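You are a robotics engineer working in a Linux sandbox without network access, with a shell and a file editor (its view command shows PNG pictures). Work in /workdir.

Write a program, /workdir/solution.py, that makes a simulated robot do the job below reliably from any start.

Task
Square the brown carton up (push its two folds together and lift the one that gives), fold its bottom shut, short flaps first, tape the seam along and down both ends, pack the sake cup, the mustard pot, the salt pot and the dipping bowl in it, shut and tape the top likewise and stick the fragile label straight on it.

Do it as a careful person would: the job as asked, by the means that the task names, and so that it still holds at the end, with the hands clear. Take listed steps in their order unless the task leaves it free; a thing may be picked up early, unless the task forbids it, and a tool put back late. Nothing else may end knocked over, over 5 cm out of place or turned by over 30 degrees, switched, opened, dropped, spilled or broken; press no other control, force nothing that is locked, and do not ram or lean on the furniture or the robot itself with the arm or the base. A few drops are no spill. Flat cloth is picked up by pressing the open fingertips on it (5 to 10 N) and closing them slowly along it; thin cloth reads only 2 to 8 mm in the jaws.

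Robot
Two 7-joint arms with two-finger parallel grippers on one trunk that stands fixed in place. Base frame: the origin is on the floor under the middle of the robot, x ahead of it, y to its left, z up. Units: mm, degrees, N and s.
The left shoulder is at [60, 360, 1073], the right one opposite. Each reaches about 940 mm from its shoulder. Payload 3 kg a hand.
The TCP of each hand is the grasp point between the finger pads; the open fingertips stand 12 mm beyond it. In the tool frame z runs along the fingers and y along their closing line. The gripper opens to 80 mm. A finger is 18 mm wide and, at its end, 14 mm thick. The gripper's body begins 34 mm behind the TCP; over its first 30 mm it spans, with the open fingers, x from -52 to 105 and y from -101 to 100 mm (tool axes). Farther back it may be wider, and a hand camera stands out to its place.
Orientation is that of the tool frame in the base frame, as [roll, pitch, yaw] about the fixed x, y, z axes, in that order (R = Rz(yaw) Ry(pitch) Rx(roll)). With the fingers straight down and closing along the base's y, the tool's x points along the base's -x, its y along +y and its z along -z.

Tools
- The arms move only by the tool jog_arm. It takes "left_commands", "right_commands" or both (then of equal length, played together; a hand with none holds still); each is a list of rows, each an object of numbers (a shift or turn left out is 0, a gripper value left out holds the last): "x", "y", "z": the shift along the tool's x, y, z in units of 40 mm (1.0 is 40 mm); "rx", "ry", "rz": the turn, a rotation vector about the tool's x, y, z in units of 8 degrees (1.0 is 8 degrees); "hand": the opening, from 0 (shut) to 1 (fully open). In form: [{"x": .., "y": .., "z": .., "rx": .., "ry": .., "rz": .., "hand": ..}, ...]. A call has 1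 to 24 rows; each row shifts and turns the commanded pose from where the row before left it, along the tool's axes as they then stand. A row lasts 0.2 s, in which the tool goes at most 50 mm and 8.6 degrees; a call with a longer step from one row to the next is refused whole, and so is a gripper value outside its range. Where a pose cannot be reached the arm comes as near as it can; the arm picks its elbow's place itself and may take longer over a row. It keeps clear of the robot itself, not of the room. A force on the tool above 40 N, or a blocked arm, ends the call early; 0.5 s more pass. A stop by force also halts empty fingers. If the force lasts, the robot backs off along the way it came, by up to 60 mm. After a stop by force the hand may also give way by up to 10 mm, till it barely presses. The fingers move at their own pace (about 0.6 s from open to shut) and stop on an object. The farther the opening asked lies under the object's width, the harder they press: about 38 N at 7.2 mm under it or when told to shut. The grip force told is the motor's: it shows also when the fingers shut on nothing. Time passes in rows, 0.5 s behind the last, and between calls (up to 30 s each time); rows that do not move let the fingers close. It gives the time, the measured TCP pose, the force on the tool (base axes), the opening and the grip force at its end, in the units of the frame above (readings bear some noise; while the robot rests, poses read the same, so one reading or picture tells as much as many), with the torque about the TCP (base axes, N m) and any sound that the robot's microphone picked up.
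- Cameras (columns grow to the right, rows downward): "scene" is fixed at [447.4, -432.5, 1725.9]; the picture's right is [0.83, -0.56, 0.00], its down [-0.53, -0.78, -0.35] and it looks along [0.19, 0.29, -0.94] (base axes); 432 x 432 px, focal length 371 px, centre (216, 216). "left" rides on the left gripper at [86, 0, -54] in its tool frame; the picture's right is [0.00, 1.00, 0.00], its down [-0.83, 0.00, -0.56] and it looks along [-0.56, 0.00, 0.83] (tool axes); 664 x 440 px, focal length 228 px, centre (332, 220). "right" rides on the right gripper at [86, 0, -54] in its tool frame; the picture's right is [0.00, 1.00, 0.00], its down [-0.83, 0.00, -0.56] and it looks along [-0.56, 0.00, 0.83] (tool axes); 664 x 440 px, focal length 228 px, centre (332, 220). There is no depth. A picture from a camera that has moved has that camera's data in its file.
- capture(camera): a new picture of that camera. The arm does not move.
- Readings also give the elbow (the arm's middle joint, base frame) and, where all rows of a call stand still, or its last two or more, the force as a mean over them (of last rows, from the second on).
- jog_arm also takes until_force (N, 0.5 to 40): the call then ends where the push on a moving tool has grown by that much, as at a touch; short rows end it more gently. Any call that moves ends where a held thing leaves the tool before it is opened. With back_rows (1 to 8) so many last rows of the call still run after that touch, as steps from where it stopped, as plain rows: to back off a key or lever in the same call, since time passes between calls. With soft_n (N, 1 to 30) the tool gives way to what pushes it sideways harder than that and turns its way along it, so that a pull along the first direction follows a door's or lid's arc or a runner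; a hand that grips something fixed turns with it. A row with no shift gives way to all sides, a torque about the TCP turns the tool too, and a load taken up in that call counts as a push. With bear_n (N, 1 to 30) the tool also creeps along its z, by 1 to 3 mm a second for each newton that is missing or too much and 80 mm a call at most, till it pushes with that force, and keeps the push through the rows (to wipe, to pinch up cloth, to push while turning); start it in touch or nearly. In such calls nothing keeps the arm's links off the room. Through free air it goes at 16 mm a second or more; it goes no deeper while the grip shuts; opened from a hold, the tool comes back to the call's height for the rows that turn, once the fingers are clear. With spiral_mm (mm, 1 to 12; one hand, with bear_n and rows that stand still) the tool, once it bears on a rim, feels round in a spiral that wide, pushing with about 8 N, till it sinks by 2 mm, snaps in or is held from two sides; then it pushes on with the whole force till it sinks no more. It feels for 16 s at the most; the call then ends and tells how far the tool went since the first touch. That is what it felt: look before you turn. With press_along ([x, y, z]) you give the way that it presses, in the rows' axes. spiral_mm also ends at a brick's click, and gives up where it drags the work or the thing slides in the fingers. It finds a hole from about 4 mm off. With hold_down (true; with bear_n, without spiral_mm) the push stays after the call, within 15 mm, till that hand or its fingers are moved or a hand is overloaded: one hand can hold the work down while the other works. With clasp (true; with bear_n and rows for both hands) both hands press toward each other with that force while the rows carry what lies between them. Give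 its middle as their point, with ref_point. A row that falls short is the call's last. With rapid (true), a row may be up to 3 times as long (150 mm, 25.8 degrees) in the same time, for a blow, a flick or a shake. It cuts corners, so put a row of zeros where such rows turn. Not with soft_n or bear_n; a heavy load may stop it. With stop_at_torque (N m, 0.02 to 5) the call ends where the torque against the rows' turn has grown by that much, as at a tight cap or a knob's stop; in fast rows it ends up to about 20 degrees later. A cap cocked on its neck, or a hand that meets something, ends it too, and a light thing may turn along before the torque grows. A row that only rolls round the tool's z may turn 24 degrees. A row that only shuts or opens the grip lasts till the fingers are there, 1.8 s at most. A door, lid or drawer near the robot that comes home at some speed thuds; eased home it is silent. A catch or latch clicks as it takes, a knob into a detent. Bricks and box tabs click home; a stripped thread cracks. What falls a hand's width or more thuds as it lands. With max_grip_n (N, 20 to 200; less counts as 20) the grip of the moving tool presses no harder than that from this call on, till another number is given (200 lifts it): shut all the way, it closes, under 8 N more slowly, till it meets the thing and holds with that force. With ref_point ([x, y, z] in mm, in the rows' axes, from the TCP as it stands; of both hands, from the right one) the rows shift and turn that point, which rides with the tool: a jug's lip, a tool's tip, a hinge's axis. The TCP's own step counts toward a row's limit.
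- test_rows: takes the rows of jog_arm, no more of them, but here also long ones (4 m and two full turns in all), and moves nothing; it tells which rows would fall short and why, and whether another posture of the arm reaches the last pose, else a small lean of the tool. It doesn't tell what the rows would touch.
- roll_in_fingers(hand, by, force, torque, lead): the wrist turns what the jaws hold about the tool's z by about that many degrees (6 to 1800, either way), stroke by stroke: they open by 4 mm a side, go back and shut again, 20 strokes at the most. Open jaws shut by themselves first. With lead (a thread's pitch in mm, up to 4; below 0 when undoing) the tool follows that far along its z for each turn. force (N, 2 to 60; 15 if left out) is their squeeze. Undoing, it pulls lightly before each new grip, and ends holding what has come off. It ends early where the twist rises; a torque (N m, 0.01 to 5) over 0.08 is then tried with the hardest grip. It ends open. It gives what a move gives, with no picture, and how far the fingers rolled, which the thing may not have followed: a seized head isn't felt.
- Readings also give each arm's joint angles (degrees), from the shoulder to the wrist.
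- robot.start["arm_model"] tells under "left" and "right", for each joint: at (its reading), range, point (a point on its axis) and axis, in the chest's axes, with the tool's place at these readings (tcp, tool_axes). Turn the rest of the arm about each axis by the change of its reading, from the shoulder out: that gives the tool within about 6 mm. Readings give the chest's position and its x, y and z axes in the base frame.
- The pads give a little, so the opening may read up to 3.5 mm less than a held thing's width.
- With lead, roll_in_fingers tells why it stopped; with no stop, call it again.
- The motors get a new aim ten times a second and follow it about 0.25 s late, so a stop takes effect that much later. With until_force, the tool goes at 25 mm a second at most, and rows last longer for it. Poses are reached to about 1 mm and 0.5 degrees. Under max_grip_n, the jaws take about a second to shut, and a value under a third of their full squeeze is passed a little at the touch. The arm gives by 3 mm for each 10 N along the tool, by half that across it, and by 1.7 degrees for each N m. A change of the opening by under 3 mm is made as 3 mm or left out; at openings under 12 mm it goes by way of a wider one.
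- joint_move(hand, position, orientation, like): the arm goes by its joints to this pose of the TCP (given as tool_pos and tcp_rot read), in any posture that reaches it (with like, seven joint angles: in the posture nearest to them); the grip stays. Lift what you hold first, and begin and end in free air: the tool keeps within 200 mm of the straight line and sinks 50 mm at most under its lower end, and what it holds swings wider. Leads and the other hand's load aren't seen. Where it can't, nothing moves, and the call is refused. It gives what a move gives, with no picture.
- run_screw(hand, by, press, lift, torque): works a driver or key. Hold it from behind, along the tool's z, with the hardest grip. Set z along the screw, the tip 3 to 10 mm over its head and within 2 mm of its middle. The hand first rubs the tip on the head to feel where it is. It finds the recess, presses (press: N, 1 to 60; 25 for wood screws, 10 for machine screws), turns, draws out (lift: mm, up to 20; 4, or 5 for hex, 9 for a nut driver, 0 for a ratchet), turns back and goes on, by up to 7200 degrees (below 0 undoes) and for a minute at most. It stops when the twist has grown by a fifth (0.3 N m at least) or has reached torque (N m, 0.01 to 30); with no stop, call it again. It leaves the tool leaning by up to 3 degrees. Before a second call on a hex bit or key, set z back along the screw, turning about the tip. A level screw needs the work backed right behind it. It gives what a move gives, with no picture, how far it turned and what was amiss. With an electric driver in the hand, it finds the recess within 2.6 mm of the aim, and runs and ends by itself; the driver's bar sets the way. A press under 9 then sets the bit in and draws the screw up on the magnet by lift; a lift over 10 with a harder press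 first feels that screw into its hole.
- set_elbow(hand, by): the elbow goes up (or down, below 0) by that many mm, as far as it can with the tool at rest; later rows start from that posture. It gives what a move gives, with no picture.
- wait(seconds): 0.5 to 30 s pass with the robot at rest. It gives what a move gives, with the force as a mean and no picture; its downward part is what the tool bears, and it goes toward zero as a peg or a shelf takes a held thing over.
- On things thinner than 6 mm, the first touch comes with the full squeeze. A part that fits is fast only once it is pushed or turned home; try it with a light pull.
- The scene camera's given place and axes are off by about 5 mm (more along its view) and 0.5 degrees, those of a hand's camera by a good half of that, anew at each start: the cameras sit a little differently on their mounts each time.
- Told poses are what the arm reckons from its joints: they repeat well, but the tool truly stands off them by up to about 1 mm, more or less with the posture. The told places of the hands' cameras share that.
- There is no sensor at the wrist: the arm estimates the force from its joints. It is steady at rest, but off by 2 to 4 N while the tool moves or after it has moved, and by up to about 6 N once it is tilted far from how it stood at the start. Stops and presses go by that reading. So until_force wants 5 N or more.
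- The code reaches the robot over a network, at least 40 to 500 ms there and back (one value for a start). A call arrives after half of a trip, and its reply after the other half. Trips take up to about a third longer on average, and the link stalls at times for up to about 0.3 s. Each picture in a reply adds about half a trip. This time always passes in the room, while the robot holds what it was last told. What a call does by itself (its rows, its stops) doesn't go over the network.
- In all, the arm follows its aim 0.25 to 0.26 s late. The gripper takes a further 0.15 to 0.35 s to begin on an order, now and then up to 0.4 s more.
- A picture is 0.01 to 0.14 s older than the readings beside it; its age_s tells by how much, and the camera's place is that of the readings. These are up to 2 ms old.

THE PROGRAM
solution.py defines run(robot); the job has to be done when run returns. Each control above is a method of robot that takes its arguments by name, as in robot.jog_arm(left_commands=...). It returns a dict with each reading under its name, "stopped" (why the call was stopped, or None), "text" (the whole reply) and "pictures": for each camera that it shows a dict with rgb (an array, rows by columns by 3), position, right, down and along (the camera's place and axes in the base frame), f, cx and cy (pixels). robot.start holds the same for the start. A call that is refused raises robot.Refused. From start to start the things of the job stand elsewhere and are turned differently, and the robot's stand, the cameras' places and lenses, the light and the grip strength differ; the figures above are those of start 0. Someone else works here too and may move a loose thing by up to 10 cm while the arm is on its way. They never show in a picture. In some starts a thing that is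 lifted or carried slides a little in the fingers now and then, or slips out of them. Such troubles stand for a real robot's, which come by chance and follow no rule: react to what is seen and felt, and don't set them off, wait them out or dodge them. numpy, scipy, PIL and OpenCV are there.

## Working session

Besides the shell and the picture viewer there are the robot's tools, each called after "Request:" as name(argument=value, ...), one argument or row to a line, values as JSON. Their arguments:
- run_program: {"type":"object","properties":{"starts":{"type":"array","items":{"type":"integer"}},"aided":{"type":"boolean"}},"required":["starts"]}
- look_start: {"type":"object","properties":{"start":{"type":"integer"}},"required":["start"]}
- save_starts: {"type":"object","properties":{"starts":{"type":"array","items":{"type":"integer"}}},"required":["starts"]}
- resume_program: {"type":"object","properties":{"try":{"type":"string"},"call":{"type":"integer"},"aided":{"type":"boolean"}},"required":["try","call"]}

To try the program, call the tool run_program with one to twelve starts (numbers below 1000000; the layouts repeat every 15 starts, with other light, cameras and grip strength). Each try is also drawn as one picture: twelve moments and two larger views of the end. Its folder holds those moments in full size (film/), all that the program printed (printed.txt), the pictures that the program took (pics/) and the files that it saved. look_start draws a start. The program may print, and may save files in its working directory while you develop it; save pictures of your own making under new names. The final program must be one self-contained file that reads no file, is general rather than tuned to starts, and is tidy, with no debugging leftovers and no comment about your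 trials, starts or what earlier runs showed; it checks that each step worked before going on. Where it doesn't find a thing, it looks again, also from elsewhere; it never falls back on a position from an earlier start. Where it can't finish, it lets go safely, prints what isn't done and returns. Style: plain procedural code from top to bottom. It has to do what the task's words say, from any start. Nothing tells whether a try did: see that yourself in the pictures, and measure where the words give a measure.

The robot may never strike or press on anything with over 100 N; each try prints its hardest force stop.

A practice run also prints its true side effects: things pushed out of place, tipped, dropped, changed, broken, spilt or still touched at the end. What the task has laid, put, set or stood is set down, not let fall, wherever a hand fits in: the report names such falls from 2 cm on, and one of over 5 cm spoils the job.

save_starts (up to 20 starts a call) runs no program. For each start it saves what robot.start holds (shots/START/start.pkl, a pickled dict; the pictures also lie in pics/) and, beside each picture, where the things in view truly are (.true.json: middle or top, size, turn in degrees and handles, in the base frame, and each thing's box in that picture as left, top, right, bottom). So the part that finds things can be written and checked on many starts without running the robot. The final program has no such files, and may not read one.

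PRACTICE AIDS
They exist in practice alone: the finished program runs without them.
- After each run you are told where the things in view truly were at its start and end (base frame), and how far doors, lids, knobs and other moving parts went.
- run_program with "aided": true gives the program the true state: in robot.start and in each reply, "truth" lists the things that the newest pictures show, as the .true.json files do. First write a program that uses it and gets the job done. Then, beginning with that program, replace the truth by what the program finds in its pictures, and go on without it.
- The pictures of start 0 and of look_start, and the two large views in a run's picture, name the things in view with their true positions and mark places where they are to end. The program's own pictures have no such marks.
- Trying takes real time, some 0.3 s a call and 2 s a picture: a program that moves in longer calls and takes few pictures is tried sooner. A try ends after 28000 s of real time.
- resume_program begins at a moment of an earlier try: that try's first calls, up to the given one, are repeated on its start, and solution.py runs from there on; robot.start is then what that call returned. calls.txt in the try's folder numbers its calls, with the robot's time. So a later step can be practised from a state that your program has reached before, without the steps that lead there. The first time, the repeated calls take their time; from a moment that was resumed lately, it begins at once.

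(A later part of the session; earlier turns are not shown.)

Request:
run_program(
  starts=[110,111,112,113,114,115,116,117,118,119,120,121],
  aided=true,
)

```text
start 110: the program ran to its end; ended at 650 s after 244 calls; force stops 0; side effects: pk mustard is still touched; pk dip is still touched; pk carton right top is still touched; picture: runs/090_start110/film.png
truly, at the start (base frame, mm): brown carton middle [692.0, -90.0, 742.0], turned -97.0 degrees; sake cup middle [624.0, 100.0, 760.0], turned -112.0 degrees; brown carton inside top [648.0, -84.0, 818.0], turned -97.0 degrees; mustard pot middle [709.0, 166.0, 761.0], turned 99.0 degrees; salt pot middle [779.0, 75.0, 759.0], turned -42.0 degrees; dipping bowl middle [614.0, 308.0, 757.0], turned 28.0 degrees; fragile label middle [894.0, 219.0, 815.0], turned -106.0 degrees; brown carton back bottom flap middle [586.0, -228.0, 751.0], turned to 0.0 degrees (shut 90.0, open 0.0); brown carton back wall middle [674.0, -239.0, 751.0], turned to 178.0 degrees (shut 90.0, open 0.0); brown carton back top flap middle [763.0, -249.0, 751.0], turned to 0.0 degrees (shut 90.0, open 0.0); brown carton front bottom flap middle [604.0, -79.0, 742.0], turned to 0.0 degrees (shut 90.0, open 0.0); brown carton left bottom flap middle [611.0, -50.0, 748.0], turned to 0.0 degrees (shut 90.0, open 0.0); brown carton left wall middle [696.0, -60.0, 748.0], turned to 2.0 degrees (shut 90.0, open 0.0); brown carton front top flap middle [780.0, -100.0, 742.0], turned to 0.0 degrees (shut 90.0, open 0.0); brown carton left top flap middle [780.0, -70.0, 748.0], turned to 0.0 degrees (shut 90.0, open 0.0); red tape gun middle [771.0, -445.0, 769.0], turned 19.0 degrees
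truly, at the end (base frame, mm): brown carton middle [596.0, -238.0, 792.0], turned 87.0 degrees; sake cup middle [624.0, 100.0, 760.0], turned -112.0 degrees; brown carton inside top [673.0, -242.0, 748.0], turned 87.0 degrees; mustard pot middle [640.0, -206.0, 788.0], turned -85.0 degrees; salt pot middle [787.0, 78.0, 759.0], turned -41.0 degrees; dipping bowl middle [627.0, -270.0, 766.0], turned 127.0 degrees; fragile label middle [894.0, 219.0, 815.0], turned -106.0 degrees; brown carton front bottom flap middle [635.0, -240.0, 742.0], turned to 90.1 degrees (shut 90.0, open 0.0); brown carton right bottom flap middle [678.0, -170.0, 746.0], turned to 89.9 degrees (shut 90.0, open 0.0); brown carton right wall middle [679.0, -132.0, 792.0], turned to 87.5 degrees (shut 90.0, open 0.0); brown carton back bottom flap middle [712.0, -238.0, 742.0], turned to 90.2 degrees (shut 90.0, open 0.0); brown carton front top flap middle [570.0, -237.0, 871.0], turned to -43.2 degrees (shut 90.0, open 0.0); brown carton left bottom flap middle [668.0, -307.0, 746.0], turned to 89.9 degrees (shut 90.0, open 0.0); brown carton back wall middle [750.0, -240.0, 792.0], turned to 92.5 degrees (shut 90.0, open 0.0); brown carton right top flap middle [679.0, -114.0, 873.0], turned to -28.5 degrees (shut 90.0, open 0.0); brown carton left wall middle [668.0, -345.0, 792.0], turned to 87.5 degrees (shut 90.0, open 0.0)
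truly, parts that move: brown carton back bottom flap turns from 90 (shut) to 0 (open) degrees: 0 at the start, -0.1 to 90.3 on the way, 90.2 at the end; brown carton back wall turns from 90 (shut) to 0 (open) degrees: 178 at the start, 45.7 to 178 on the way, 92.5 at the end; brown carton back top flap turns from 90 (shut) to 0 (open) degrees: 0 at the start, -87.3 to 1.5 on the way, -43.2 at the end; brown carton front bottom flap turns from 90 (shut) to 0 (open) degrees: 0 at the start, 0 to 90.3 on the way, 90.1 at the end; brown carton left bottom flap turns from 90 (shut) to 0 (open) degrees: 0 at the start, 0 to 146.4 on the way, 89.9 at the end; brown carton left wall turns from 90 (shut) to 0 (open) degrees: 2 at the start, 2 to 134.3 on the way, 87.5 at the end; brown carton front top flap turns from 90 (shut) to 0 (open) degrees: 0 at the start, -87.7 to 1 on the way, -43.2 at the end; brown carton left top flap turns from 90 (shut) to 0 (open) degrees: 0 at the start, -59.8 to 0 on the way, -27.8 at the end
FAILED in pack_pots 241 RuntimeError("something is in the mustard pot's way in the carton")

start 111: the program ran to its end; ended at 890 s after 305 calls; force stops 0; side effects: pk sake is still touched; picture: runs/090_start111/film.png
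truly, at the start (base frame, mm): brown carton middle [712.0, -159.0, 742.0], turned -99.0 degrees; sake cup middle [798.0, 165.0, 760.0], turned 172.0 degrees; brown carton inside top [668.0, -152.0, 818.0], turned -99.0 degrees; mustard pot middle [887.0, -34.0, 761.0], turned -3.0 degrees; salt pot middle [788.0, 3.0, 759.0], turned 97.0 degrees; dipping bowl middle [788.0, 239.0, 757.0], turned 85.0 degrees; fragile label middle [897.0, 153.0, 815.0], turned -107.0 degrees; brown carton back bottom flap middle [600.0, -293.0, 751.0], turned to 0.0 degrees (shut 90.0, open 0.0); brown carton back wall middle [687.0, -307.0, 751.0], turned to 178.0 degrees (shut 90.0, open 0.0); brown carton back top flap middle [775.0, -322.0, 751.0], turned to 0.0 degrees (shut 90.0, open 0.0); brown carton front bottom flap middle [624.0, -145.0, 742.0], turned to 0.0 degrees (shut 90.0, open 0.0); brown carton left bottom flap middle [633.0, -116.0, 748.0], turned to 0.0 degrees (shut 90.0, open 0.0); brown carton left wall middle [716.0, -130.0, 748.0], turned to 2.0 degrees (shut 90.0, open 0.0); brown carton front top flap middle [799.0, -174.0, 742.0], turned to 0.0 degrees (shut 90.0, open 0.0); brown carton left top flap middle [800.0, -143.0, 748.0], turned to 0.0 degrees (shut 90.0, open 0.0); red tape gun middle [792.0, -497.0, 769.0], turned -3.0 degrees
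truly, at the end (base frame, mm): brown carton middle [615.0, -256.0, 792.0], turned 88.0 degrees; sake cup middle [652.0, -253.0, 782.0], turned 5.0 degrees; brown carton inside top [691.0, -259.0, 748.0], turned 88.0 degrees; mustard pot middle [660.0, -186.0, 769.0], turned 172.0 degrees; salt pot middle [707.0, -255.0, 763.0], turned 106.0 degrees; dipping bowl middle [650.0, -328.0, 765.0], turned -127.0 degrees; fragile label middle [897.0, 153.0, 815.0], turned -107.0 degrees; brown carton front bottom flap middle [653.0, -257.0, 742.0], turned to 90.1 degrees (shut 90.0, open 0.0); brown carton left bottom flap middle [687.0, -324.0, 746.0], turned to 89.8 degrees (shut 90.0, open 0.0); brown carton right bottom flap middle [695.0, -187.0, 746.0], turned to 89.8 degrees (shut 90.0, open 0.0); brown carton back bottom flap middle [730.0, -254.0, 742.0], turned to 90.1 degrees (shut 90.0, open 0.0); brown carton front top flap middle [587.0, -255.0, 870.0], turned to -45.4 degrees (shut 90.0, open 0.0); brown carton right wall middle [695.0, -149.0, 792.0], turned to 87.5 degrees (shut 90.0, open 0.0); brown carton left wall middle [688.0, -363.0, 792.0], turned to 87.5 degrees (shut 90.0, open 0.0); brown carton back wall middle [768.0, -255.0, 792.0], turned to 92.5 degrees (shut 90.0, open 0.0); brown carton right top flap middle [695.0, -133.0, 874.0], turned to -24.3 degrees (shut 90.0, open 0.0)
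truly, parts that move: brown carton back bottom flap turns from 90 (shut) to 0 (open) degrees: 0 at the start, -1.2 to 90.3 on the way, 90.1 at the end; brown carton back wall turns from 90 (shut) to 0 (open) degrees: 178 at the start, 45.4 to 178 on the way, 92.5 at the end; brown carton back top flap turns from 90 (shut) to 0 (open) degrees: 0 at the start, -87.4 to 2 on the way, -44 at the end; brown carton front bottom flap turns from 90 (shut) to 0 (open) degrees: 0 at the start, -0.3 to 90.3 on the way, 90.1 at the end; brown carton left bottom flap turns from 90 (shut) to 0 (open) degrees: 0 at the start, 0 to 144.8 on the way, 89.8 at the end; brown carton left wall turns from 90 (shut) to 0 (open) degrees: 2 at the start, 2 to 134.6 on the way, 87.5 at the end; brown carton front top flap turns from 90 (shut) to 0 (open) degrees: 0 at the start, -90 to 1.1 on the way, -45.4 at the end; brown carton left top flap turns from 90 (shut) to 0 (open) degrees: 0 at the start, -60.3 to 0.2 on the way, -28.3 at the end
FAILED in pack_pots 302 RuntimeError("something is in the sake cup's way in the carton")

start 112: the program ran to its end; ended at 1388 s after 504 calls; force stops 0; side effects: none; picture: runs/090_start112/film.png
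truly, at the start (base frame, mm): brown carton middle [704.0, -294.0, 742.0], turned -67.0 degrees; sake cup middle [678.0, -4.0, 760.0], turned 106.0 degrees; brown carton inside top [663.0, -311.0, 818.0], turned -67.0 degrees; mustard pot middle [596.0, 170.0, 761.0], turned -150.0 degrees; salt pot middle [910.0, -175.0, 759.0], turned -180.0 degrees; dipping bowl middle [777.0, 128.0, 757.0], turned -15.0 degrees; fragile label middle [865.0, 55.0, 815.0], turned -95.0 degrees; brown carton left bottom flap middle [614.0, -299.0, 748.0], turned to 0.0 degrees (shut 90.0, open 0.0); brown carton front bottom flap middle [622.0, -329.0, 742.0], turned to 0.0 degrees (shut 90.0, open 0.0); brown carton back bottom flap middle [680.0, -467.0, 751.0], turned to 0.0 degrees (shut 90.0, open 0.0); brown carton left wall middle [692.0, -267.0, 748.0], turned to 2.0 degrees (shut 90.0, open 0.0); brown carton back wall middle [762.0, -433.0, 751.0], turned to 178.0 degrees (shut 90.0, open 0.0); brown carton left top flap middle [771.0, -234.0, 748.0], turned to 0.0 degrees (shut 90.0, open 0.0); brown carton front top flap middle [786.0, -260.0, 742.0], turned to 0.0 degrees (shut 90.0, open 0.0); brown carton back top flap middle [843.0, -398.0, 751.0], turned to 0.0 degrees (shut 90.0, open 0.0); label feeder middle [891.0, 53.0, 777.0], turned -95.0 degrees
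truly, at the end (base frame, mm): brown carton middle [652.0, -252.0, 792.0], turned 159.0 degrees; fragile label middle [685.0, -145.0, 845.0], turned -111.0 degrees; red tape gun middle [736.0, -657.0, 769.0], turned 9.0 degrees; brown carton right top flap middle [614.0, -154.0, 839.0], turned to 89.9 degrees (shut 90.0, open 0.0); brown carton back top flap middle [689.0, -142.0, 843.0], turned to 90.2 degrees (shut 90.0, open 0.0); brown carton right wall middle [578.0, -141.0, 792.0], turned to 88.1 degrees (shut 90.0, open 0.0); brown carton front top flap middle [666.0, -216.0, 843.0], turned to 90.2 degrees (shut 90.0, open 0.0); brown carton back wall middle [703.0, -107.0, 792.0], turned to 91.9 degrees (shut 90.0, open 0.0); brown carton left top flap middle [741.0, -205.0, 839.0], turned to 89.9 degrees (shut 90.0, open 0.0); brown carton left wall middle [777.0, -218.0, 792.0], turned to 88.1 degrees (shut 90.0, open 0.0); label feeder middle [891.0, 53.0, 777.0], turned -95.0 degrees
truly, parts that move: brown carton left bottom flap turns from 90 (shut) to 0 (open) degrees: 0 at the start, 0 to 146.7 on the way, 89.7 at the end; brown carton front bottom flap turns from 90 (shut) to 0 (open) degrees: 0 at the start, -0.2 to 90.3 on the way, 90 at the end; brown carton back bottom flap turns from 90 (shut) to 0 (open) degrees: 0 at the start, -1.4 to 90.3 on the way, 90 at the end; brown carton left wall turns from 90 (shut) to 0 (open) degrees: 2 at the start, 2 to 134.8 on the way, 88.1 at the end; brown carton back wall turns from 90 (shut) to 0 (open) degrees: 178 at the start, 45.2 to 178 on the way, 91.9 at the end; brown carton left top flap turns from 90 (shut) to 0 (open) degrees: 0 at the start, -60.1 to 125.2 on the way, 89.9 at the end; brown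 carton front top flap turns from 90 (shut) to 0 (open) degrees: 0 at the start, -88.5 to 90.3 on the way, 90.2 at the end; brown carton back top flap turns from 90 (shut) to 0 (open) degrees: 0 at the start, -87.9 to 90.3 on the way, 90.2 at the end
OK to return_gun 504

start 113: the program ran to its end; ended at 1184 s after 447 calls; force stops 0; side effects: pk carton back top is still touched; picture: runs/090_start113/film.png
truly, at the start (base frame, mm): brown carton middle [757.0, -215.0, 742.0], turned -77.0 degrees; sake cup middle [710.0, -36.0, 760.0], turned -23.0 degrees; brown carton inside top [714.0, -225.0, 818.0], turned -77.0 degrees; mustard pot middle [730.0, 153.0, 761.0], turned 20.0 degrees; salt pot middle [636.0, 178.0, 759.0], turned -172.0 degrees; dipping bowl middle [596.0, 74.0, 757.0], turned -175.0 degrees; fragile label middle [909.0, 89.0, 815.0], turned -81.0 degrees; brown carton left bottom flap middle [668.0, -204.0, 748.0], turned to 0.0 degrees (shut 90.0, open 0.0); brown carton front bottom flap middle [670.0, -235.0, 742.0], turned to 0.0 degrees (shut 90.0, open 0.0); brown carton back bottom flap middle [703.0, -381.0, 751.0], turned to 0.0 degrees (shut 90.0, open 0.0); brown carton left wall middle [751.0, -186.0, 748.0], turned to 2.0 degrees (shut 90.0, open 0.0); brown carton right bottom flap middle [713.0, -409.0, 744.0], turned to -0.0 degrees (shut 90.0, open 0.0); label feeder middle [935.0, 93.0, 777.0], turned -81.0 degrees; brown carton back wall middle [790.0, -362.0, 751.0], turned to 178.0 degrees (shut 90.0, open 0.0)
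truly, at the end (base frame, mm): brown carton middle [652.0, -252.0, 792.0], turned 160.0 degrees; fragile label middle [909.0, 89.0, 815.0], turned -81.0 degrees; brown carton back top flap middle [686.0, -142.0, 843.0], turned to 90.2 degrees (shut 90.0, open 0.0); brown carton back wall middle [700.0, -106.0, 792.0], turned to 92.5 degrees (shut 90.0, open 0.0); brown carton left top flap middle [740.0, -204.0, 839.0], turned to 89.9 degrees (shut 90.0, open 0.0); brown carton right top flap middle [612.0, -154.0, 839.0], turned to 89.9 degrees (shut 90.0, open 0.0); red tape gun middle [958.0, -355.0, 768.0], turned -40.0 degrees; brown carton front top flap middle [665.0, -216.0, 843.0], turned to 90.2 degrees (shut 90.0, open 0.0); brown carton right wall middle [576.0, -142.0, 792.0], turned to 87.5 degrees (shut 90.0, open 0.0); carton leaflet middle [1176.0, -262.0, 873.0], turned -62.0 degrees; scrap crock middle [1170.0, -600.0, 824.0], turned -90.0 degrees; label feeder middle [935.0, 93.0, 777.0], turned -81.0 degrees
truly, parts that move: brown carton left bottom flap turns from 90 (shut) to 0 (open) degrees: 0 at the start, 0 to 146 on the way, 89.7 at the end; brown carton front bottom flap turns from 90 (shut) to 0 (open) degrees: 0 at the start, -0.4 to 90.3 on the way, 90 at the end; brown carton back bottom flap turns from 90 (shut) to 0 (open) degrees: 0 at the start, -0.3 to 90.3 on the way, 90 at the end; brown carton left wall turns from 90 (shut) to 0 (open) degrees: 2 at the start, 2 to 134.7 on the way, 87.5 at the end; brown carton right bottom flap turns from 90 (shut) to 0 (open) degrees: -0 at the start, -0 to 146.6 on the way, 89.7 at the end; brown carton back wall turns from 90 (shut) to 0 (open) degrees: 178 at the start, 45.3 to 178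 on the way, 92.5 at the end; brown carton back top flap turns from 90 (shut) to 0 (open) degrees: 0 at the start, -89.2 to 90.3 on the way, 90.2 at the end; brown carton front top flap turns from 90 (shut) to 0 (open) degrees: 0 at the start, -88.6 to 90.3 on the way, 90.2 at the end
FAILED in tape_top 444 OutOfReach('row 11: joint 7 at its end (1 is at the shoulder); short by 33.0 mm')

start 114: the program ran to its end; ended at 1088 s after 403 calls; force stops 0; side effects: none; picture: runs/090_start114/film.png
truly, at the start (base frame, mm): brown carton middle [746.0, -152.0, 742.0], turned -90.0 degrees; sake cup middle [662.0, 43.0, 760.0], turned 145.0 degrees; brown carton inside top [701.0, -152.0, 818.0], turned -90.0 degrees; mustard pot middle [629.0, 248.0, 761.0], turned -92.0 degrees; salt pot middle [759.0, 186.0, 759.0], turned -168.0 degrees; dipping bowl middle [790.0, 51.0, 757.0], turned -19.0 degrees; fragile label middle [888.0, 140.0, 815.0], turned -81.0 degrees; brown carton back bottom flap middle [658.0, -303.0, 751.0], turned to 0.0 degrees (shut 90.0, open 0.0); brown carton right bottom flap middle [663.0, -333.0, 744.0], turned to -0.0 degrees (shut 90.0, open 0.0); brown carton front bottom flap middle [657.0, -153.0, 742.0], turned to 0.0 degrees (shut 90.0, open 0.0); brown carton back wall middle [747.0, -302.0, 751.0], turned to 178.0 degrees (shut 90.0, open 0.0); brown carton left bottom flap middle [661.0, -123.0, 748.0], turned to 0.0 degrees (shut 90.0, open 0.0); brown carton left wall middle [746.0, -122.0, 748.0], turned to 2.0 degrees (shut 90.0, open 0.0); brown carton back top flap middle [836.0, -301.0, 751.0], turned to 0.0 degrees (shut 90.0, open 0.0); brown carton front top flap middle [835.0, -151.0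, 742.0], turned to 0.0 degrees (shut 90.0, open 0.0); label feeder middle [914.0, 144.0, 777.0], turned -81.0 degrees
truly, at the end (base frame, mm): brown carton middle [649.0, -249.0, 792.0], turned 160.0 degrees; fragile label middle [688.0, -145.0, 845.0], turned -110.0 degrees; red tape gun middle [791.0, -551.0, 769.0], turned 24.0 degrees; brown carton right top flap middle [609.0, -151.0, 839.0], turned to 89.9 degrees (shut 90.0, open 0.0); brown carton back top flap middle [684.0, -138.0, 843.0], turned to 90.2 degrees (shut 90.0, open 0.0); brown carton right wall middle [573.0, -139.0, 792.0], turned to 87.9 degrees (shut 90.0, open 0.0); brown carton front top flap middle [662.0, -213.0, 843.0], turned to 90.2 degrees (shut 90.0, open 0.0); brown carton back wall middle [697.0, -103.0, 792.0], turned to 92.0 degrees (shut 90.0, open 0.0); brown carton left top flap middle [737.0, -200.0, 839.0], turned to 89.9 degrees (shut 90.0, open 0.0); brown carton left wall middle [774.0, -212.0, 792.0], turned to 87.9 degrees (shut 90.0, open 0.0)
truly, parts that move: brown carton back bottom flap turns from 90 (shut) to 0 (open) degrees: 0 at the start, -1.4 to 90.3 on the way, 90 at the end; brown carton right bottom flap turns from 90 (shut) to 0 (open) degrees: -0 at the start, -0 to 147.6 on the way, 89.7 at the end; brown carton front bottom flap turns from 90 (shut) to 0 (open) degrees: 0 at the start, 0 to 90.3 on the way, 90 at the end; brown carton back wall turns from 90 (shut) to 0 (open) degrees: 178 at the start, 45.5 to 178 on the way, 92 at the end; brown carton left bottom flap turns from 90 (shut) to 0 (open) degrees: 0 at the start, 0 to 142.8 on the way, 89.7 at the end; brown carton left wall turns from 90 (shut) to 0 (open) degrees: 2 at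 the start, 2 to 134.5 on the way, 87.9 at the end; brown carton back top flap turns from 90 (shut) to 0 (open) degrees: 0 at the start, -87.9 to 90.3 on the way, 90.2 at the end; brown carton front top flap turns from 90 (shut) to 0 (open) degrees: 0 at the start, -89.5 to 90.5 on the way, 90.2 at the end
OK to return_gun 403

start 115: the program ran to its end; ended at 683 s after 277 calls; force stops 0; side effects: none; picture: runs/090_start115/film.png
truly, at the start (base frame, mm): brown carton middle [758.0, -144.0, 742.0], turned -90.0 degrees; sake cup middle [721.0, 102.0, 760.0], turned 0.0 degrees; brown carton inside top [713.0, -144.0, 818.0], turned -90.0 degrees; mustard pot middle [783.0, 21.0, 761.0], turned 158.0 degrees; salt pot middle [767.0, 193.0, 759.0], turned 63.0 degrees; dipping bowl middle [639.0, 199.0, 757.0], turned 67.0 degrees; fragile label middle [898.0, 83.0, 815.0], turned -98.0 degrees; brown carton back bottom flap middle [668.0, -294.0, 751.0], turned to 0.0 degrees (shut 90.0, open 0.0); brown carton right bottom flap middle [671.0, -324.0, 744.0], turned to -0.0 degrees (shut 90.0, open 0.0); brown carton front bottom flap middle [669.0, -144.0, 742.0], turned to 0.0 degrees (shut 90.0, open 0.0); brown carton back wall middle [756.0, -294.0, 751.0], turned to 178.0 degrees (shut 90.0, open 0.0); brown carton left bottom flap middle [673.0, -114.0, 748.0], turned to 0.0 degrees (shut 90.0, open 0.0); brown carton left wall middle [758.0, -114.0, 748.0], turned to 2.0 degrees (shut 90.0, open 0.0); brown carton back top flap middle [845.0, -295.0, 751.0], turned to 0.0 degrees (shut 90.0, open 0.0); label feeder middle [924.0, 80.0, 777.0], turned -98.0 degrees; brown carton front top flap middle [846.0, -145.0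, 742.0], turned to 0.0 degrees (shut 90.0, open 0.0)
truly, at the end (base frame, mm): mustard pot middle [641.0, 73.0, 761.0], turned -10.0 degrees; dipping bowl middle [639.0, 199.0, 757.0], turned 67.0 degrees; fragile label middle [898.0, 83.0, 815.0], turned -98.0 degrees; red tape gun middle [991.0, -360.0, 767.0], turned -76.0 degrees; carton leaflet middle [1096.0, -239.0, 873.0], turned -71.0 degrees; scrap crock middle [1170.0, -600.0, 824.0], turned -90.0 degrees; label feeder middle [924.0, 80.0, 777.0], turned -98.0 degrees
truly, parts that move: brown carton back bottom flap turns from 90 (shut) to 0 (open) degrees: 0 at the start, 0 to 90.3 on the way, 86.3 at the end; brown carton right bottom flap turns from 90 (shut) to 0 (open) degrees: -0 at the start, -0 to 146.4 on the way, 89.6 at the end; brown carton front bottom flap turns from 90 (shut) to 0 (open) degrees: 0 at the start, -0.2 to 90.3 on the way, 86.9 at the end; brown carton back wall turns from 90 (shut) to 0 (open) degrees: 178 at the start, 45 to 178 on the way, 87.6 at the end; brown carton left bottom flap turns from 90 (shut) to 0 (open) degrees: 0 at the start, 0 to 145.9 on the way, 89.6 at the end; brown carton left wall turns from 90 (shut) to 0 (open) degrees: 2 at the start, 2 to 135 on the way, 92.4 at the end; brown carton back top flap turns from 90 (shut) to 0 (open) degrees: 0 at the start, 0 to 1 on the way, 0.5 at the end; brown carton front top flap turns from 90 (shut) to 0 (open) degrees: 0 at the start, 0 to 1.5 on the way, 0.8 at the end
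FAILED in tape_bottom 274 OutOfReach('row 7: joint 7 at its end (1 is at the shoulder); short by 23.0 mm')

start 116: the program ran to its end; ended at 1121 s after 438 calls; force stops 0; side effects: none; picture: runs/090_start116/film.png
truly, at the start (base frame, mm): brown carton middle [687.0, -265.0, 742.0], turned -99.0 degrees; sake cup middle [650.0, 71.0, 760.0], turned 91.0 degrees; brown carton inside top [643.0, -258.0, 818.0], turned -99.0 degrees; mustard pot middle [824.0, -88.0, 761.0], turned 101.0 degrees; salt pot middle [781.0, -2.0, 759.0], turned -56.0 degrees; dipping bowl middle [711.0, 185.0, 757.0], turned 124.0 degrees; fragile label middle [899.0, 46.0, 815.0], turned -91.0 degrees; brown carton back bottom flap middle [575.0, -399.0, 751.0], turned to 0.0 degrees (shut 90.0, open 0.0); brown carton front bottom flap middle [599.0, -251.0, 742.0], turned to 0.0 degrees (shut 90.0, open 0.0); brown carton left bottom flap middle [608.0, -222.0, 748.0], turned to 0.0 degrees (shut 90.0, open 0.0); brown carton back wall middle [663.0, -413.0, 751.0], turned to 178.0 degrees (shut 90.0, open 0.0); brown carton left wall middle [692.0, -235.0, 748.0], turned to 2.0 degrees (shut 90.0, open 0.0); brown carton back top flap middle [751.0, -427.0, 751.0], turned to 0.0 degrees (shut 90.0, open 0.0); brown carton left top flap middle [775.0, -249.0, 748.0], turned to 0.0 degrees (shut 90.0, open 0.0); brown carton front top flap middle [775.0, -279.0, 742.0], turned to 0.0 degrees (shut 90.0, open 0.0); label feeder middle [925.0, 46.0, 777.0], turned -91.0 degrees
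truly, at the end (base frame, mm): brown carton middle [653.0, -252.0, 792.0], turned 159.0 degrees; fragile label middle [694.0, -148.0, 845.0], turned -110.0 degrees; red tape gun middle [754.0, -633.0, 769.0], turned 30.0 degrees; brown carton right top flap middle [613.0, -154.0, 839.0], turned to 89.9 degrees (shut 90.0, open 0.0); brown carton back top flap middle [688.0, -142.0, 843.0], turned to 90.2 degrees (shut 90.0, open 0.0); brown carton right wall middle [577.0, -142.0, 792.0], turned to 87.8 degrees (shut 90.0, open 0.0); brown carton front top flap middle [666.0, -217.0, 843.0], turned to 90.2 degrees (shut 90.0, open 0.0); brown carton back wall middle [702.0, -107.0, 792.0], turned to 92.2 degrees (shut 90.0, open 0.0); brown carton left top flap middle [741.0, -205.0, 839.0], turned to 89.9 degrees (shut 90.0, open 0.0); brown carton left wall middle [777.0, -217.0, 792.0], turned to 87.8 degrees (shut 90.0, open 0.0); brown carton front bottom flap middle [666.0, -217.0, 742.0], turned to 90.0 degrees (shut 90.0, open 0.0)
truly, parts that move: brown carton back bottom flap turns from 90 (shut) to 0 (open) degrees: 0 at the start, -0.6 to 90.3 on the way, 90 at the end; brown carton front bottom flap turns from 90 (shut) to 0 (open) degrees: 0 at the start, 0 to 90.3 on the way, 90 at the end; brown carton left bottom flap turns from 90 (shut) to 0 (open) degrees: 0 at the start, 0 to 143.6 on the way, 89.7 at the end; brown carton back wall turns from 90 (shut) to 0 (open) degrees: 178 at the start, 45.5 to 178 on the way, 92.2 at the end; brown carton left wall turns from 90 (shut) to 0 (open) degrees: 2 at the start, 2 to 134.5 on the way, 87.8 at the end; brown carton back top flap turns from 90 (shut) to 0 (open) degrees: 0 at the start, -88.9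 to 90.3 on the way, 90.2 at the end; brown carton left top flap turns from 90 (shut) to 0 (open) degrees: 0 at the start, -60.3 to 124.7 on the way, 89.9 at the end; brown carton front top flap turns from 90 (shut) to 0 (open) degrees: 0 at the start, -87.8 to 90.5 on the way, 90.2 at the end
OK to return_gun 438

start 117: the program ran to its end; ended at 1126 s after 422 calls; force stops 0; side effects: none; picture: runs/090_start117/film.png
truly, at the start (base frame, mm): brown carton middle [736.0, -35.0, 742.0], turned -82.0 degrees; sake cup middle [728.0, 129.0, 760.0], turned 131.0 degrees; brown carton inside top [692.0, -41.0, 818.0], turned -82.0 degrees; mustard pot middle [748.0, 405.0, 761.0], turned -166.0 degrees; salt pot middle [661.0, 399.0, 759.0], turned -73.0 degrees; dipping bowl middle [656.0, 264.0, 757.0], turned 8.0 degrees; fragile label middle [873.0, 322.0, 815.0], turned -120.0 degrees; brown carton back bottom flap middle [668.0, -196.0, 751.0], turned to 0.0 degrees (shut 90.0, open 0.0); brown carton back wall middle [756.0, -184.0, 751.0], turned to 178.0 degrees (shut 90.0, open 0.0); brown carton front bottom flap middle [648.0, -47.0, 742.0], turned to 0.0 degrees (shut 90.0, open 0.0); brown carton left bottom flap middle [648.0, -17.0, 748.0], turned to 0.0 degrees (shut 90.0, open 0.0); brown carton back top flap middle [844.0, -172.0, 751.0], turned to 0.0 degrees (shut 90.0, open 0.0); brown carton left wall middle [732.0, -5.0, 748.0], turned to 2.0 degrees (shut 90.0, open 0.0); brown carton front top flap middle [824.0, -23.0, 742.0], turned to 0.0 degrees (shut 90.0, open 0.0); brown carton left top flap middle [816.0, 6.0, 748.0], turned to 0.0 degrees (shut 90.0, open 0.0); red tape gun middle [784.0, -420.0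, 769.0], turned -10.0 degrees
truly, at the end (base frame, mm): brown carton middle [651.0, -252.0, 792.0], turned 159.0 degrees; fragile label middle [684.0, -143.0, 845.0], turned -111.0 degrees; red tape gun middle [786.0, -422.0, 769.0], turned -10.0 degrees; brown carton front top flap middle [665.0, -217.0, 843.0], turned to 90.2 degrees (shut 90.0, open 0.0); brown carton left top flap middle [739.0, -206.0, 839.0], turned to 89.9 degrees (shut 90.0, open 0.0); brown carton left wall middle [776.0, -218.0, 792.0], turned to 87.5 degrees (shut 90.0, open 0.0); brown carton right top flap middle [612.0, -153.0, 839.0], turned to 89.9 degrees (shut 90.0, open 0.0); brown carton back top flap middle [687.0, -142.0, 843.0], turned to 90.2 degrees (shut 90.0, open 0.0); brown carton right wall middle [576.0, -141.0, 792.0], turned to 87.5 degrees (shut 90.0, open 0.0); brown carton back wall middle [701.0, -107.0, 792.0], turned to 92.5 degrees (shut 90.0, open 0.0)
truly, parts that move: brown carton back bottom flap turns from 90 (shut) to 0 (open) degrees: 0 at the start, -0.1 to 90.3 on the way, 90 at the end; brown carton back wall turns from 90 (shut) to 0 (open) degrees: 178 at the start, 45.5 to 178 on the way, 92.5 at the end; brown carton front bottom flap turns from 90 (shut) to 0 (open) degrees: 0 at the start, -0.1 to 90.3 on the way, 90 at the end; brown carton left bottom flap turns from 90 (shut) to 0 (open) degrees: 0 at the start, 0 to 147.9 on the way, 89.7 at the end; brown carton back top flap turns from 90 (shut) to 0 (open) degrees: 0 at the start, -89.4 to 90.3 on the way, 90.2 at the end; brown carton left wall turns from 90 (shut) to 0 (open) degrees: 2 at the start, 2 to 134.5 on the way, 87.5 at the end; brown carton front top flap turns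 from 90 (shut) to 0 (open) degrees: 0 at the start, -89.2 to 90.3 on the way, 90.2 at the end; brown carton left top flap turns from 90 (shut) to 0 (open) degrees: 0 at the start, -59.9 to 126 on the way, 89.9 at the end
OK to return_gun 422

start 118: the program ran to its end; ended at 1067 s after 412 calls; force stops 0; side effects: none; picture: runs/090_start118/film.png
truly, at the start (base frame, mm): brown carton middle [731.0, -73.0, 742.0], turned -93.0 degrees; sake cup middle [625.0, 235.0, 760.0], turned 134.0 degrees; brown carton inside top [686.0, -71.0, 818.0], turned -93.0 degrees; mustard pot middle [718.0, 243.0, 761.0], turned -49.0 degrees; salt pot middle [894.0, 91.0, 759.0], turned -24.0 degrees; dipping bowl middle [649.0, 121.0, 757.0], turned 172.0 degrees; fragile label middle [862.0, 282.0, 815.0], turned -81.0 degrees; brown carton back bottom flap middle [634.0, -218.0, 751.0], turned to 0.0 degrees (shut 90.0, open 0.0); brown carton right bottom flap middle [636.0, -248.0, 744.0], turned to -0.0 degrees (shut 90.0, open 0.0); brown carton back wall middle [723.0, -223.0, 751.0], turned to 178.0 degrees (shut 90.0, open 0.0); brown carton back top flap middle [811.0, -228.0, 751.0], turned to 0.0 degrees (shut 90.0, open 0.0); brown carton front bottom flap middle [642.0, -68.0, 742.0], turned to 0.0 degrees (shut 90.0, open 0.0); brown carton left bottom flap middle [648.0, -39.0, 748.0], turned to 0.0 degrees (shut 90.0, open 0.0); brown carton left wall middle [733.0, -43.0, 748.0], turned to 2.0 degrees (shut 90.0, open 0.0); red tape gun middle [821.0, -478.0, 769.0], turned 1.0 degrees; brown carton front top flap middle [820.0, -78.0, 742.0], turned to 0.0 degrees (shut 90.0, open 0.0)
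truly, at the end (base frame, mm): brown carton middle [648.0, -251.0, 792.0], turned 159.0 degrees; fragile label middle [682.0, -144.0, 845.0], turned -111.0 degrees; red tape gun middle [819.0, -465.0, 769.0], turned 1.0 degrees; brown carton right top flap middle [610.0, -153.0, 839.0], turned to 89.9 degrees (shut 90.0, open 0.0); brown carton back top flap middle [686.0, -142.0, 843.0], turned to 90.2 degrees (shut 90.0, open 0.0); brown carton left top flap middle [738.0, -204.0, 839.0], turned to 89.9 degrees (shut 90.0, open 0.0); brown carton front top flap middle [662.0, -215.0, 843.0], turned to 90.2 degrees (shut 90.0, open 0.0); brown carton left wall middle [774.0, -217.0, 792.0], turned to 88.6 degrees (shut 90.0, open 0.0); brown carton right wall middle [574.0, -140.0, 792.0], turned to 88.6 degrees (shut 90.0, open 0.0); brown carton back wall middle [700.0, -106.0, 792.0], turned to 91.4 degrees (shut 90.0, open 0.0); scrap crock middle [1170.0, -450.0, 824.0], turned -90.0 degrees
truly, parts that move: brown carton back bottom flap turns from 90 (shut) to 0 (open) degrees: 0 at the start, -0.7 to 90.3 on the way, 90 at the end; brown carton right bottom flap turns from 90 (shut) to 0 (open) degrees: -0 at the start, -0 to 145.9 on the way, 89.7 at the end; brown carton back wall turns from 90 (shut) to 0 (open) degrees: 178 at the start, 45.1 to 178 on the way, 91.4 at the end; brown carton back top flap turns from 90 (shut) to 0 (open) degrees: 0 at the start, -87.9 to 90.3 on the way, 90.2 at the end; brown carton front bottom flap turns from 90 (shut) to 0 (open) degrees: 0 at the start, 0 to 90.3 on the way, 90 at the end; brown carton left bottom flap turns from 90 (shut) to 0 (open) degrees: 0 at the start, 0 to 143.3 on the way, 89.7 at the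 end; brown carton left wall turns from 90 (shut) to 0 (open) degrees: 2 at the start, 2 to 134.9 on the way, 88.6 at the end; brown carton front top flap turns from 90 (shut) to 0 (open) degrees: 0 at the start, -88.8 to 90.6 on the way, 90.2 at the end
OK to return_gun 412

start 119: the program ran to its end; ended at 1416 s after 501 calls; force stops 0; side effects: none; picture: runs/090_start119/film.png
truly, at the start (base frame, mm): brown carton middle [762.0, -235.0, 742.0], turned -84.0 degrees; sake cup middle [676.0, -17.0, 760.0], turned 65.0 degrees; brown carton inside top [718.0, -240.0, 818.0], turned -84.0 degrees; mustard pot middle [789.0, -9.0, 761.0], turned 163.0 degrees; salt pot middle [754.0, 163.0, 759.0], turned -166.0 degrees; dipping bowl middle [722.0, 70.0, 757.0], turned 177.0 degrees; fragile label middle [892.0, 91.0, 815.0], turned -109.0 degrees; brown carton left bottom flap middle [674.0, -215.0, 748.0], turned to 0.0 degrees (shut 90.0, open 0.0); brown carton front bottom flap middle [674.0, -245.0, 742.0], turned to 0.0 degrees (shut 90.0, open 0.0); brown carton back bottom flap middle [691.0, -394.0, 751.0], turned to 0.0 degrees (shut 90.0, open 0.0); brown carton right bottom flap middle [698.0, -424.0, 744.0], turned to -0.0 degrees (shut 90.0, open 0.0); brown carton left wall middle [759.0, -205.0, 748.0], turned to 2.0 degrees (shut 90.0, open 0.0); brown carton back wall middle [779.0, -384.0, 751.0], turned to 178.0 degrees (shut 90.0, open 0.0); brown carton left top flap middle [843.0, -196.0, 748.0], turned to 0.0 degrees (shut 90.0, open 0.0)
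truly, at the end (base frame, mm): brown carton middle [656.0, -250.0, 792.0], turned 161.0 degrees; fragile label middle [680.0, -140.0, 845.0], turned -108.0 degrees; red tape gun middle [926.0, -601.0, 769.0], turned -15.0 degrees; brown carton right top flap middle [613.0, -153.0, 839.0], turned to 89.9 degrees (shut 90.0, open 0.0); brown carton back top flap middle [687.0, -139.0, 843.0], turned to 90.2 degrees (shut 90.0, open 0.0); brown carton right wall middle [577.0, -141.0, 792.0], turned to 87.6 degrees (shut 90.0, open 0.0); brown carton front top flap middle [668.0, -214.0, 843.0], turned to 90.2 degrees (shut 90.0, open 0.0); brown carton back wall middle [700.0, -103.0, 792.0], turned to 92.4 degrees (shut 90.0, open 0.0); brown carton left top flap middle [742.0, -200.0, 839.0], turned to 89.9 degrees (shut 90.0, open 0.0); brown carton left wall middle [779.0, -211.0, 792.0], turned to 87.6 degrees (shut 90.0, open 0.0); carton leaflet middle [1057.0, -265.0, 873.0], turned -90.0 degrees
truly, parts that move: brown carton left bottom flap turns from 90 (shut) to 0 (open) degrees: 0 at the start, 0 to 144.5 on the way, 89.7 at the end; brown carton front bottom flap turns from 90 (shut) to 0 (open) degrees: 0 at the start, 0 to 90.3 on the way, 90 at the end; brown carton back bottom flap turns from 90 (shut) to 0 (open) degrees: 0 at the start, -1.4 to 90.3 on the way, 90 at the end; brown carton right bottom flap turns from 90 (shut) to 0 (open) degrees: -0 at the start, -0 to 145.3 on the way, 89.7 at the end; brown carton left wall turns from 90 (shut) to 0 (open) degrees: 2 at the start, 2 to 134.2 on the way, 87.6 at the end; brown carton back wall turns from 90 (shut) to 0 (open) degrees: 178 at the start, 45.8 to 178 on the way, 92.4 at the end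; brown carton left top flap turns from 90 (shut) to 0 (open) degrees: 0 at the start, -60 to 124.2 on the way, 89.9 at the end; brown carton back top flap turns from 90 (shut) to 0 (open) degrees: 0 at the start, -87.8 to 90.3 on the way, 90.2 at the end
OK to return_gun 501

start 120: the program ran to its end; ended at 316 s after 136 calls; force stops 0; side effects: none; picture: runs/090_start120/film.png
truly, at the start (base frame, mm): brown carton middle [759.0, -274.0, 742.0], turned -83.0 degrees; sake cup middle [710.0, 59.0, 760.0], turned 129.0 degrees; brown carton inside top [715.0, -280.0, 818.0], turned -83.0 degrees; mustard pot middle [655.0, 155.0, 761.0], turned -132.0 degrees; salt pot middle [787.0, -99.0, 759.0], turned -110.0 degrees; dipping bowl middle [639.0, -90.0, 757.0], turned -165.0 degrees; fragile label middle [831.0, 96.0, 815.0], turned -88.0 degrees; brown carton left bottom flap middle [671.0, -255.0, 748.0], turned to 0.0 degrees (shut 90.0, open 0.0); brown carton front bottom flap middle [671.0, -285.0, 742.0], turned to 0.0 degrees (shut 90.0, open 0.0); label feeder middle [857.0, 97.0, 777.0], turned -88.0 degrees; brown carton back bottom flap middle [689.0, -434.0, 751.0], turned to 0.0 degrees (shut 90.0, open 0.0); brown carton left wall middle [755.0, -244.0, 748.0], turned to 2.0 degrees (shut 90.0, open 0.0); brown carton right bottom flap middle [697.0, -463.0, 744.0], turned to -0.0 degrees (shut 90.0, open 0.0); brown carton back wall middle [777.0, -423.0, 751.0], turned to 178.0 degrees (shut 90.0, open 0.0); brown carton right wall middle [781.0, -453.0, 744.0], turned to 2.0 degrees (shut 90.0, open 0.0); brown carton left top flap middle [839.0, -234.0, 748.0], turned to 0.0 degrees (shut 90.0, open 0.0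)
truly, at the end (base frame, mm): brown carton middle [593.0, -177.0, 866.0], turned -90.0 degrees; sake cup middle [710.0, 59.0, 760.0], turned 129.0 degrees; brown carton inside top [670.0, -177.0, 911.0], turned -90.0 degrees; mustard pot middle [655.0, 155.0, 761.0], turned -132.0 degrees; salt pot middle [773.0, -11.0, 759.0], turned -80.0 degrees; dipping bowl middle [642.0, 11.0, 757.0], turned -165.0 degrees; fragile label middle [831.0, 96.0, 815.0], turned -88.0 degrees; brown carton right bottom flap middle [670.0, -284.0, 951.0], turned to 1.4 degrees (shut 90.0, open 0.0); brown carton left bottom flap middle [671.0, -72.0, 951.0], turned to 1.4 degrees (shut 90.0, open 0.0); brown carton right wall middle [670.0, -285.0, 866.0], turned to 89.2 degrees (shut 90.0, open 0.0); brown carton left wall middle [670.0, -71.0, 866.0], turned to 89.2 degrees (shut 90.0, open 0.0); brown carton back bottom flap middle [743.0, -179.0, 955.0], turned to 6.8 degrees (shut 90.0, open 0.0); brown carton front bottom flap middle [585.0, -177.0, 954.0], turned to -12.5 degrees (shut 90.0, open 0.0); brown carton back wall middle [747.0, -179.0, 866.0], turned to 90.8 degrees (shut 90.0, open 0.0); brown carton right top flap middle [670.0, -286.0, 781.0], turned to -1.0 degrees (shut 90.0, open 0.0); brown carton left top flap middle [670.0, -71.0, 781.0], turned to 0.5 degrees (shut 90.0, open 0.0)
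truly, parts that move: brown carton left bottom flap turns from 90 (shut) to 0 (open) degrees: 0 at the start, -2.1 to 2.4 on the way, 1.4 at the end; brown carton front bottom flap turns from 90 (shut) to 0 (open) degrees: 0 at the start, -46.3 to 0.1 on the way, -12.5 at the end; brown carton back bottom flap turns from 90 (shut) to 0 (open) degrees: 0 at the start, 0 to 23.2 on the way, 6.8 at the end; brown carton left wall turns from 90 (shut) to 0 (open) degrees: 2 at the start, 2 to 134.1 on the way, 89.2 at the end; brown carton right bottom flap turns from 90 (shut) to 0 (open) degrees: -0 at the start, -1.4 to 2.4 on the way, 1.4 at the end; brown carton back wall turns from 90 (shut) to 0 (open) degrees: 178 at the start, 45.9 to 178 on the way, 90.8 at the end; brown carton right wall turns from 90 (shut) to 0 (open) degrees: 2 at the start, 2 to 134.1 on the way, 89.2 at the end; brown carton left top flap turns from 90 (shut) to 0 (open) degrees: 0 at the start, 0 to 0.5 on the way, 0.5 at the end
FAILED in close_bottom 133 RuntimeError("the bottom's short flaps jam")

start 121: the program ran to its end; ended at 491 s after 180 calls; force stops 0; side effects: pk carton back bottom is still touched; picture: runs/090_start121/film.png
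truly, at the start (base frame, mm): brown carton middle [714.0, -143.0, 742.0], turned -80.0 degrees; sake cup middle [595.0, 59.0, 760.0], turned -89.0 degrees; brown carton inside top [670.0, -151.0, 818.0], turned -80.0 degrees; mustard pot middle [776.0, 181.0, 761.0], turned 35.0 degrees; salt pot middle [687.0, 32.0, 759.0], turned -87.0 degrees; dipping bowl middle [888.0, -37.0, 757.0], turned 157.0 degrees; fragile label middle [903.0, 106.0, 815.0], turned -105.0 degrees; brown carton front bottom flap middle [626.0, -159.0, 742.0], turned to 0.0 degrees (shut 90.0, open 0.0); brown carton left bottom flap middle [625.0, -129.0, 748.0], turned to 0.0 degrees (shut 90.0, open 0.0); brown carton back bottom flap middle [653.0, -307.0, 751.0], turned to 0.0 degrees (shut 90.0, open 0.0); brown carton right bottom flap middle [662.0, -335.0, 744.0], turned to -0.0 degrees (shut 90.0, open 0.0); brown carton left wall middle [708.0, -114.0, 748.0], turned to 2.0 degrees (shut 90.0, open 0.0); brown carton back wall middle [740.0, -291.0, 751.0], turned to 178.0 degrees (shut 90.0, open 0.0); brown carton right wall middle [746.0, -320.0, 744.0], turned to 2.0 degrees (shut 90.0, open 0.0); brown carton left top flap middle [792.0, -98.0, 748.0], turned to 0.0 degrees (shut 90.0, open 0.0); brown carton front top flap middle [801.0, -127.0, 742.0], turned to 0.0 degrees (shut 90.0, open 0.0)
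truly, at the end (base frame, mm): brown carton middle [641.0, -256.0, 866.0], turned -20.0 degrees; brown carton inside top [667.0, -184.0, 911.0], turned -20.0 degrees; fragile label middle [903.0, 106.0, 815.0], turned -105.0 degrees; brown carton back bottom flap middle [686.0, -150.0, 917.0], turned to 90.2 degrees (shut 90.0, open 0.0); brown carton back wall middle [699.0, -114.0, 866.0], turned to 92.6 degrees (shut 90.0, open 0.0); brown carton right bottom flap middle [735.0, -207.0, 913.0], turned to 89.9 degrees (shut 90.0, open 0.0); brown carton front bottom flap middle [654.0, -221.0, 917.0], turned to 90.2 degrees (shut 90.0, open 0.0); brown carton right wall middle [770.0, -222.0, 866.0], turned to 87.4 degrees (shut 90.0, open 0.0); brown carton left wall middle [569.0, -149.0, 866.0], turned to 87.4 degrees (shut 90.0, open 0.0); brown carton back top flap middle [699.0, -115.0, 778.0], turned to 0.5 degrees (shut 90.0, open 0.0); brown carton right top flap middle [770.0, -222.0, 782.0], turned to -0.0 degrees (shut 90.0, open 0.0); brown carton left top flap middle [569.0, -149.0, 782.0], turned to 0.0 degrees (shut 90.0, open 0.0); brown carton front top flap middle [641.0, -256.0, 778.0], turned to 1.2 degrees (shut 90.0, open 0.0); carton leaflet middle [1140.0, -211.0, 873.0], turned -70.0 degrees; red tape gun middle [1044.0, -347.0, 767.0], turned -75.0 degrees; label feeder middle [928.0, 100.0, 777.0], turned -105.0 degrees
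truly, parts that move: brown carton front bottom flap turns from 90 (shut) to 0 (open) degrees: 0 at the start, 0 to 90.3 on the way, 90.2 at the end; brown carton left bottom flap turns from 90 (shut) to 0 (open) degrees: 0 at the start, 0 to 146.6 on the way, 89.9 at the end; brown carton back bottom flap turns from 90 (shut) to 0 (open) degrees: 0 at the start, -0.2 to 90.3 on the way, 90.2 at the end; brown carton right bottom flap turns from 90 (shut) to 0 (open) degrees: -0 at the start, -0 to 144.5 on the way, 89.9 at the end; brown carton left wall turns from 90 (shut) to 0 (open) degrees: 2 at the start, 2 to 134.6 on the way, 87.4 at the end; brown carton back wall turns from 90 (shut) to 0 (open) degrees: 178 at the start, 45.4 to 178 on the way, 92.6 at the end; brown carton right wall turns from 90 (shut) to 0 (open) degrees: 2 at the start, 2 to 134.6 on the way, 87.4 at the end; brown carton left top flap turns from 90 (shut) to 0 (open) degrees: 0 at the start, 0 to 0 on the way, 0 at the end
FAILED in tape_bottom 176 OutOfReach('row 1: the arm would meet the other arm; short by 8.0 mm')
```

```bash
cd /workdir/dev; for s in 110 111; do echo "--- $s"; sed -n '/^== pack_pots/,$p' ../runs/090_start$s/log.txt | grep -v "look_from\|find_box\|hover\|stand_aside\|unwind" | sed 's/ C\[[^ ]*//; s/ [a-z][a-z]=-\?[0-9]*//g' | cut -c1-190 | tail -42; done
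```

```text
--- 110
195 grip_pot:3 R[-2,2,-1]w70 stopped in row 9 (right hand): the force on the tool changed by as much as was asked; the commanded pose now lies on the row's lin bowl[738,59,762]t28 salt[787,7
196 leave_pot:1 R[-2,1,0]w70  salt[786,78,760]t2
197 leave_pot:2 R[-2,1,-3]w70  salt[787,78,759]
   find_pot ['dipping bowl'] -> [733.   56.5   0. ]
   find_pot ['salt pot'] -> [788.   77.2   0. ]
   find_pot ['sake cup'] -> [625. 100.   0.]
   find_pot ['mustard pot'] -> [710.  165.8   0. ]
   pick_pot ['dipping bowl'] -> False
211 pick_pot:4 cap right
   find_pot ['dipping bowl'] -> [728.2  56.    0. ]
212 grip_pot:3 R[1,2,-2]w70 
213 grip_pot:4 R[1,2,-2]w54 
   away_from_edge ['dipping bowl', 'right'] -> [ 0. -0.  0.]
214 grip_pot:8 R[0,2,-4]w54  bowl[728,56,823]t28
   pick_pot ['dipping bowl'] -> True
215 set_in:8 R[0,3,-3]w54  bowl[677,-147,970]t9
216 set_in:8 R[1,2,-1]w54  bowl[650,-254,963]t32
217 set_in:9 R[0,1,-2]w54  bowl[629,-254,817]t32
218 set_in:10 R[0,1,6]w54  bowl[625,-253,775]t32
219 set_in:12 R[1,0,-1]w65  bowl[624,-251,766]t34
220 set_in:13 R[1,2,-2]w65 
221 push_to_end:2 R[0,2,-1]w65 
222 push_to_end:3 R[0,1,-2]w0 
223 push_to_end:4 R[1,2,-1]w0  bowl[625,-249,767]t42
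224 push_to_end:5 R[1,2,-1]w56  bowl[624,-263,767]t9
225 push_to_end:6 R[0,1,-1]w46  bowl[625,-266,765]
226 pack_pots:8 R[1,1,-1]w46 
234 pick_pot:4 cap right
   find_pot ['mustard pot'] -> [709.2 164.5   0. ]
235 grip_pot:3 R[-2,3,-3]w70 
236 grip_pot:4 R[-2,4,-2]w54  must[708,166,761]
   away_from_edge ['mustard pot', 'right'] -> [ 0. -0.  0.]
237 grip_pot:8 R[-2,2,-5]w54  must[698,165,820]
   pick_pot ['mustard pot'] -> True
238 set_in:8 R[1,3,-3]w54  must[673,-93,974]t37
239 set_in:8 R[-1,2,-1]w54  must[660,-208,961]t17
240 set_in:9 R[1,2,-2]w54  must[642,-206,817]t17
241 set_in:10 R[1,2,0]w54 stopped in row 11 (right hand): the force on the tool changed by as much as was asked; the commanded pose now lies on the row's li bowl[627,-271,766]t22 must[640,-2
run:1797 pack_pots:1557 set_in:1531 require:128
242 run:14 cap left bowl[627,-270,766]t22
243 run:14 cap right
244 run:14 cap scene
--- 111
262 pack_pots:8 R[1,1,-2]w46 
268 pick_pot:4 cap right
   find_pot ['salt pot'] -> [664.2  71.5   0. ]
269 grip_pot:3 R[0,0,0]w70 
270 grip_pot:4 R[0,0,0]w54  salt[664,71,759]
   away_from_edge ['salt pot', 'right'] -> [ 34.6 -20.    0. ]
271 grip_pot:8 R[1,0,-3]w54  salt[707,43,819]
   pick_pot ['salt pot'] -> True
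272 set_in:8 R[0,1,-2]w54  salt[707,-122,972]t39
273 set_in:8 R[-1,1,0]w54  salt[704,-256,953]
274 set_in:9 R[-1,0,0]w54  salt[724,-257,810]
275 set_in:10 R[-1,2,0]w54  bowl[650,-328,765] must[659,-189,769] salt[707,-256,764]
276 set_in:12 R[-1,1,0]w65  must[659,-188,769] salt[707,-255,763]
277 set_in:13 R[-1,2,-1]w65 
278 pack_pots:8 R[0,3,-1]w65 
284 pick_pot:4 cap left
   find_pot ['sake cup'] -> [797.5 164.8   0. ]
285 grip_pot:3 L[-1,0,0]w70 
286 grip_pot:4 L[0,0,0]w50 
   away_from_edge ['sake cup', 'left'] -> [ 0. -0.  0.]
287 grip_pot:8 L[3,-1,-1]w50  cup[788,163,820]
   pick_pot ['sake cup'] -> True
288 put_pot:1 L[0,1,0]w50  cup[678,65,969]t17
289 put_pot:1 L[2,0,-2]w50  cup[649,36,821]
290 put_pot:2 L[-1,0,-3]w50  cup[640,36,767]
291 put_pot:3 L[0,0,-2]w50  cup[639,36,760]
292 leave_pot:1 L[0,0,-1]w70 
293 leave_pot:2 L[-1,1,0]w70 
296 pick_pot:4 cap right
   find_pot ['sake cup'] -> [639.  35.   0.]
297 grip_pot:3 R[0,0,-1]w70 
298 grip_pot:4 R[1,0,-2]w50  cup[639,35,760]
   away_from_edge ['sake cup', 'right'] -> [ 52. -30.   0.]
299 grip_pot:8 R[1,0,-2]w50  cup[700,0,820]
   pick_pot ['sake cup'] -> True
300 set_in:8 R[0,0,-2]w50  cup[670,-255,955]
301 set_in:9 R[0,0,-1]w50  cup[653,-253,810]t1
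302 set_in:10 R[1,0,-2]w50 stopped in row 11 (right hand): the force on the tool changed by as much as was asked; the commanded pose now lies on the row's li must[660,-186,769] cup[652,-253,
run:1797 pack_pots:1557 set_in:1531 require:128
303 run:14 cap left cup[652,-253,782]t1
304 run:14 cap right
305 run:14 cap scene
```

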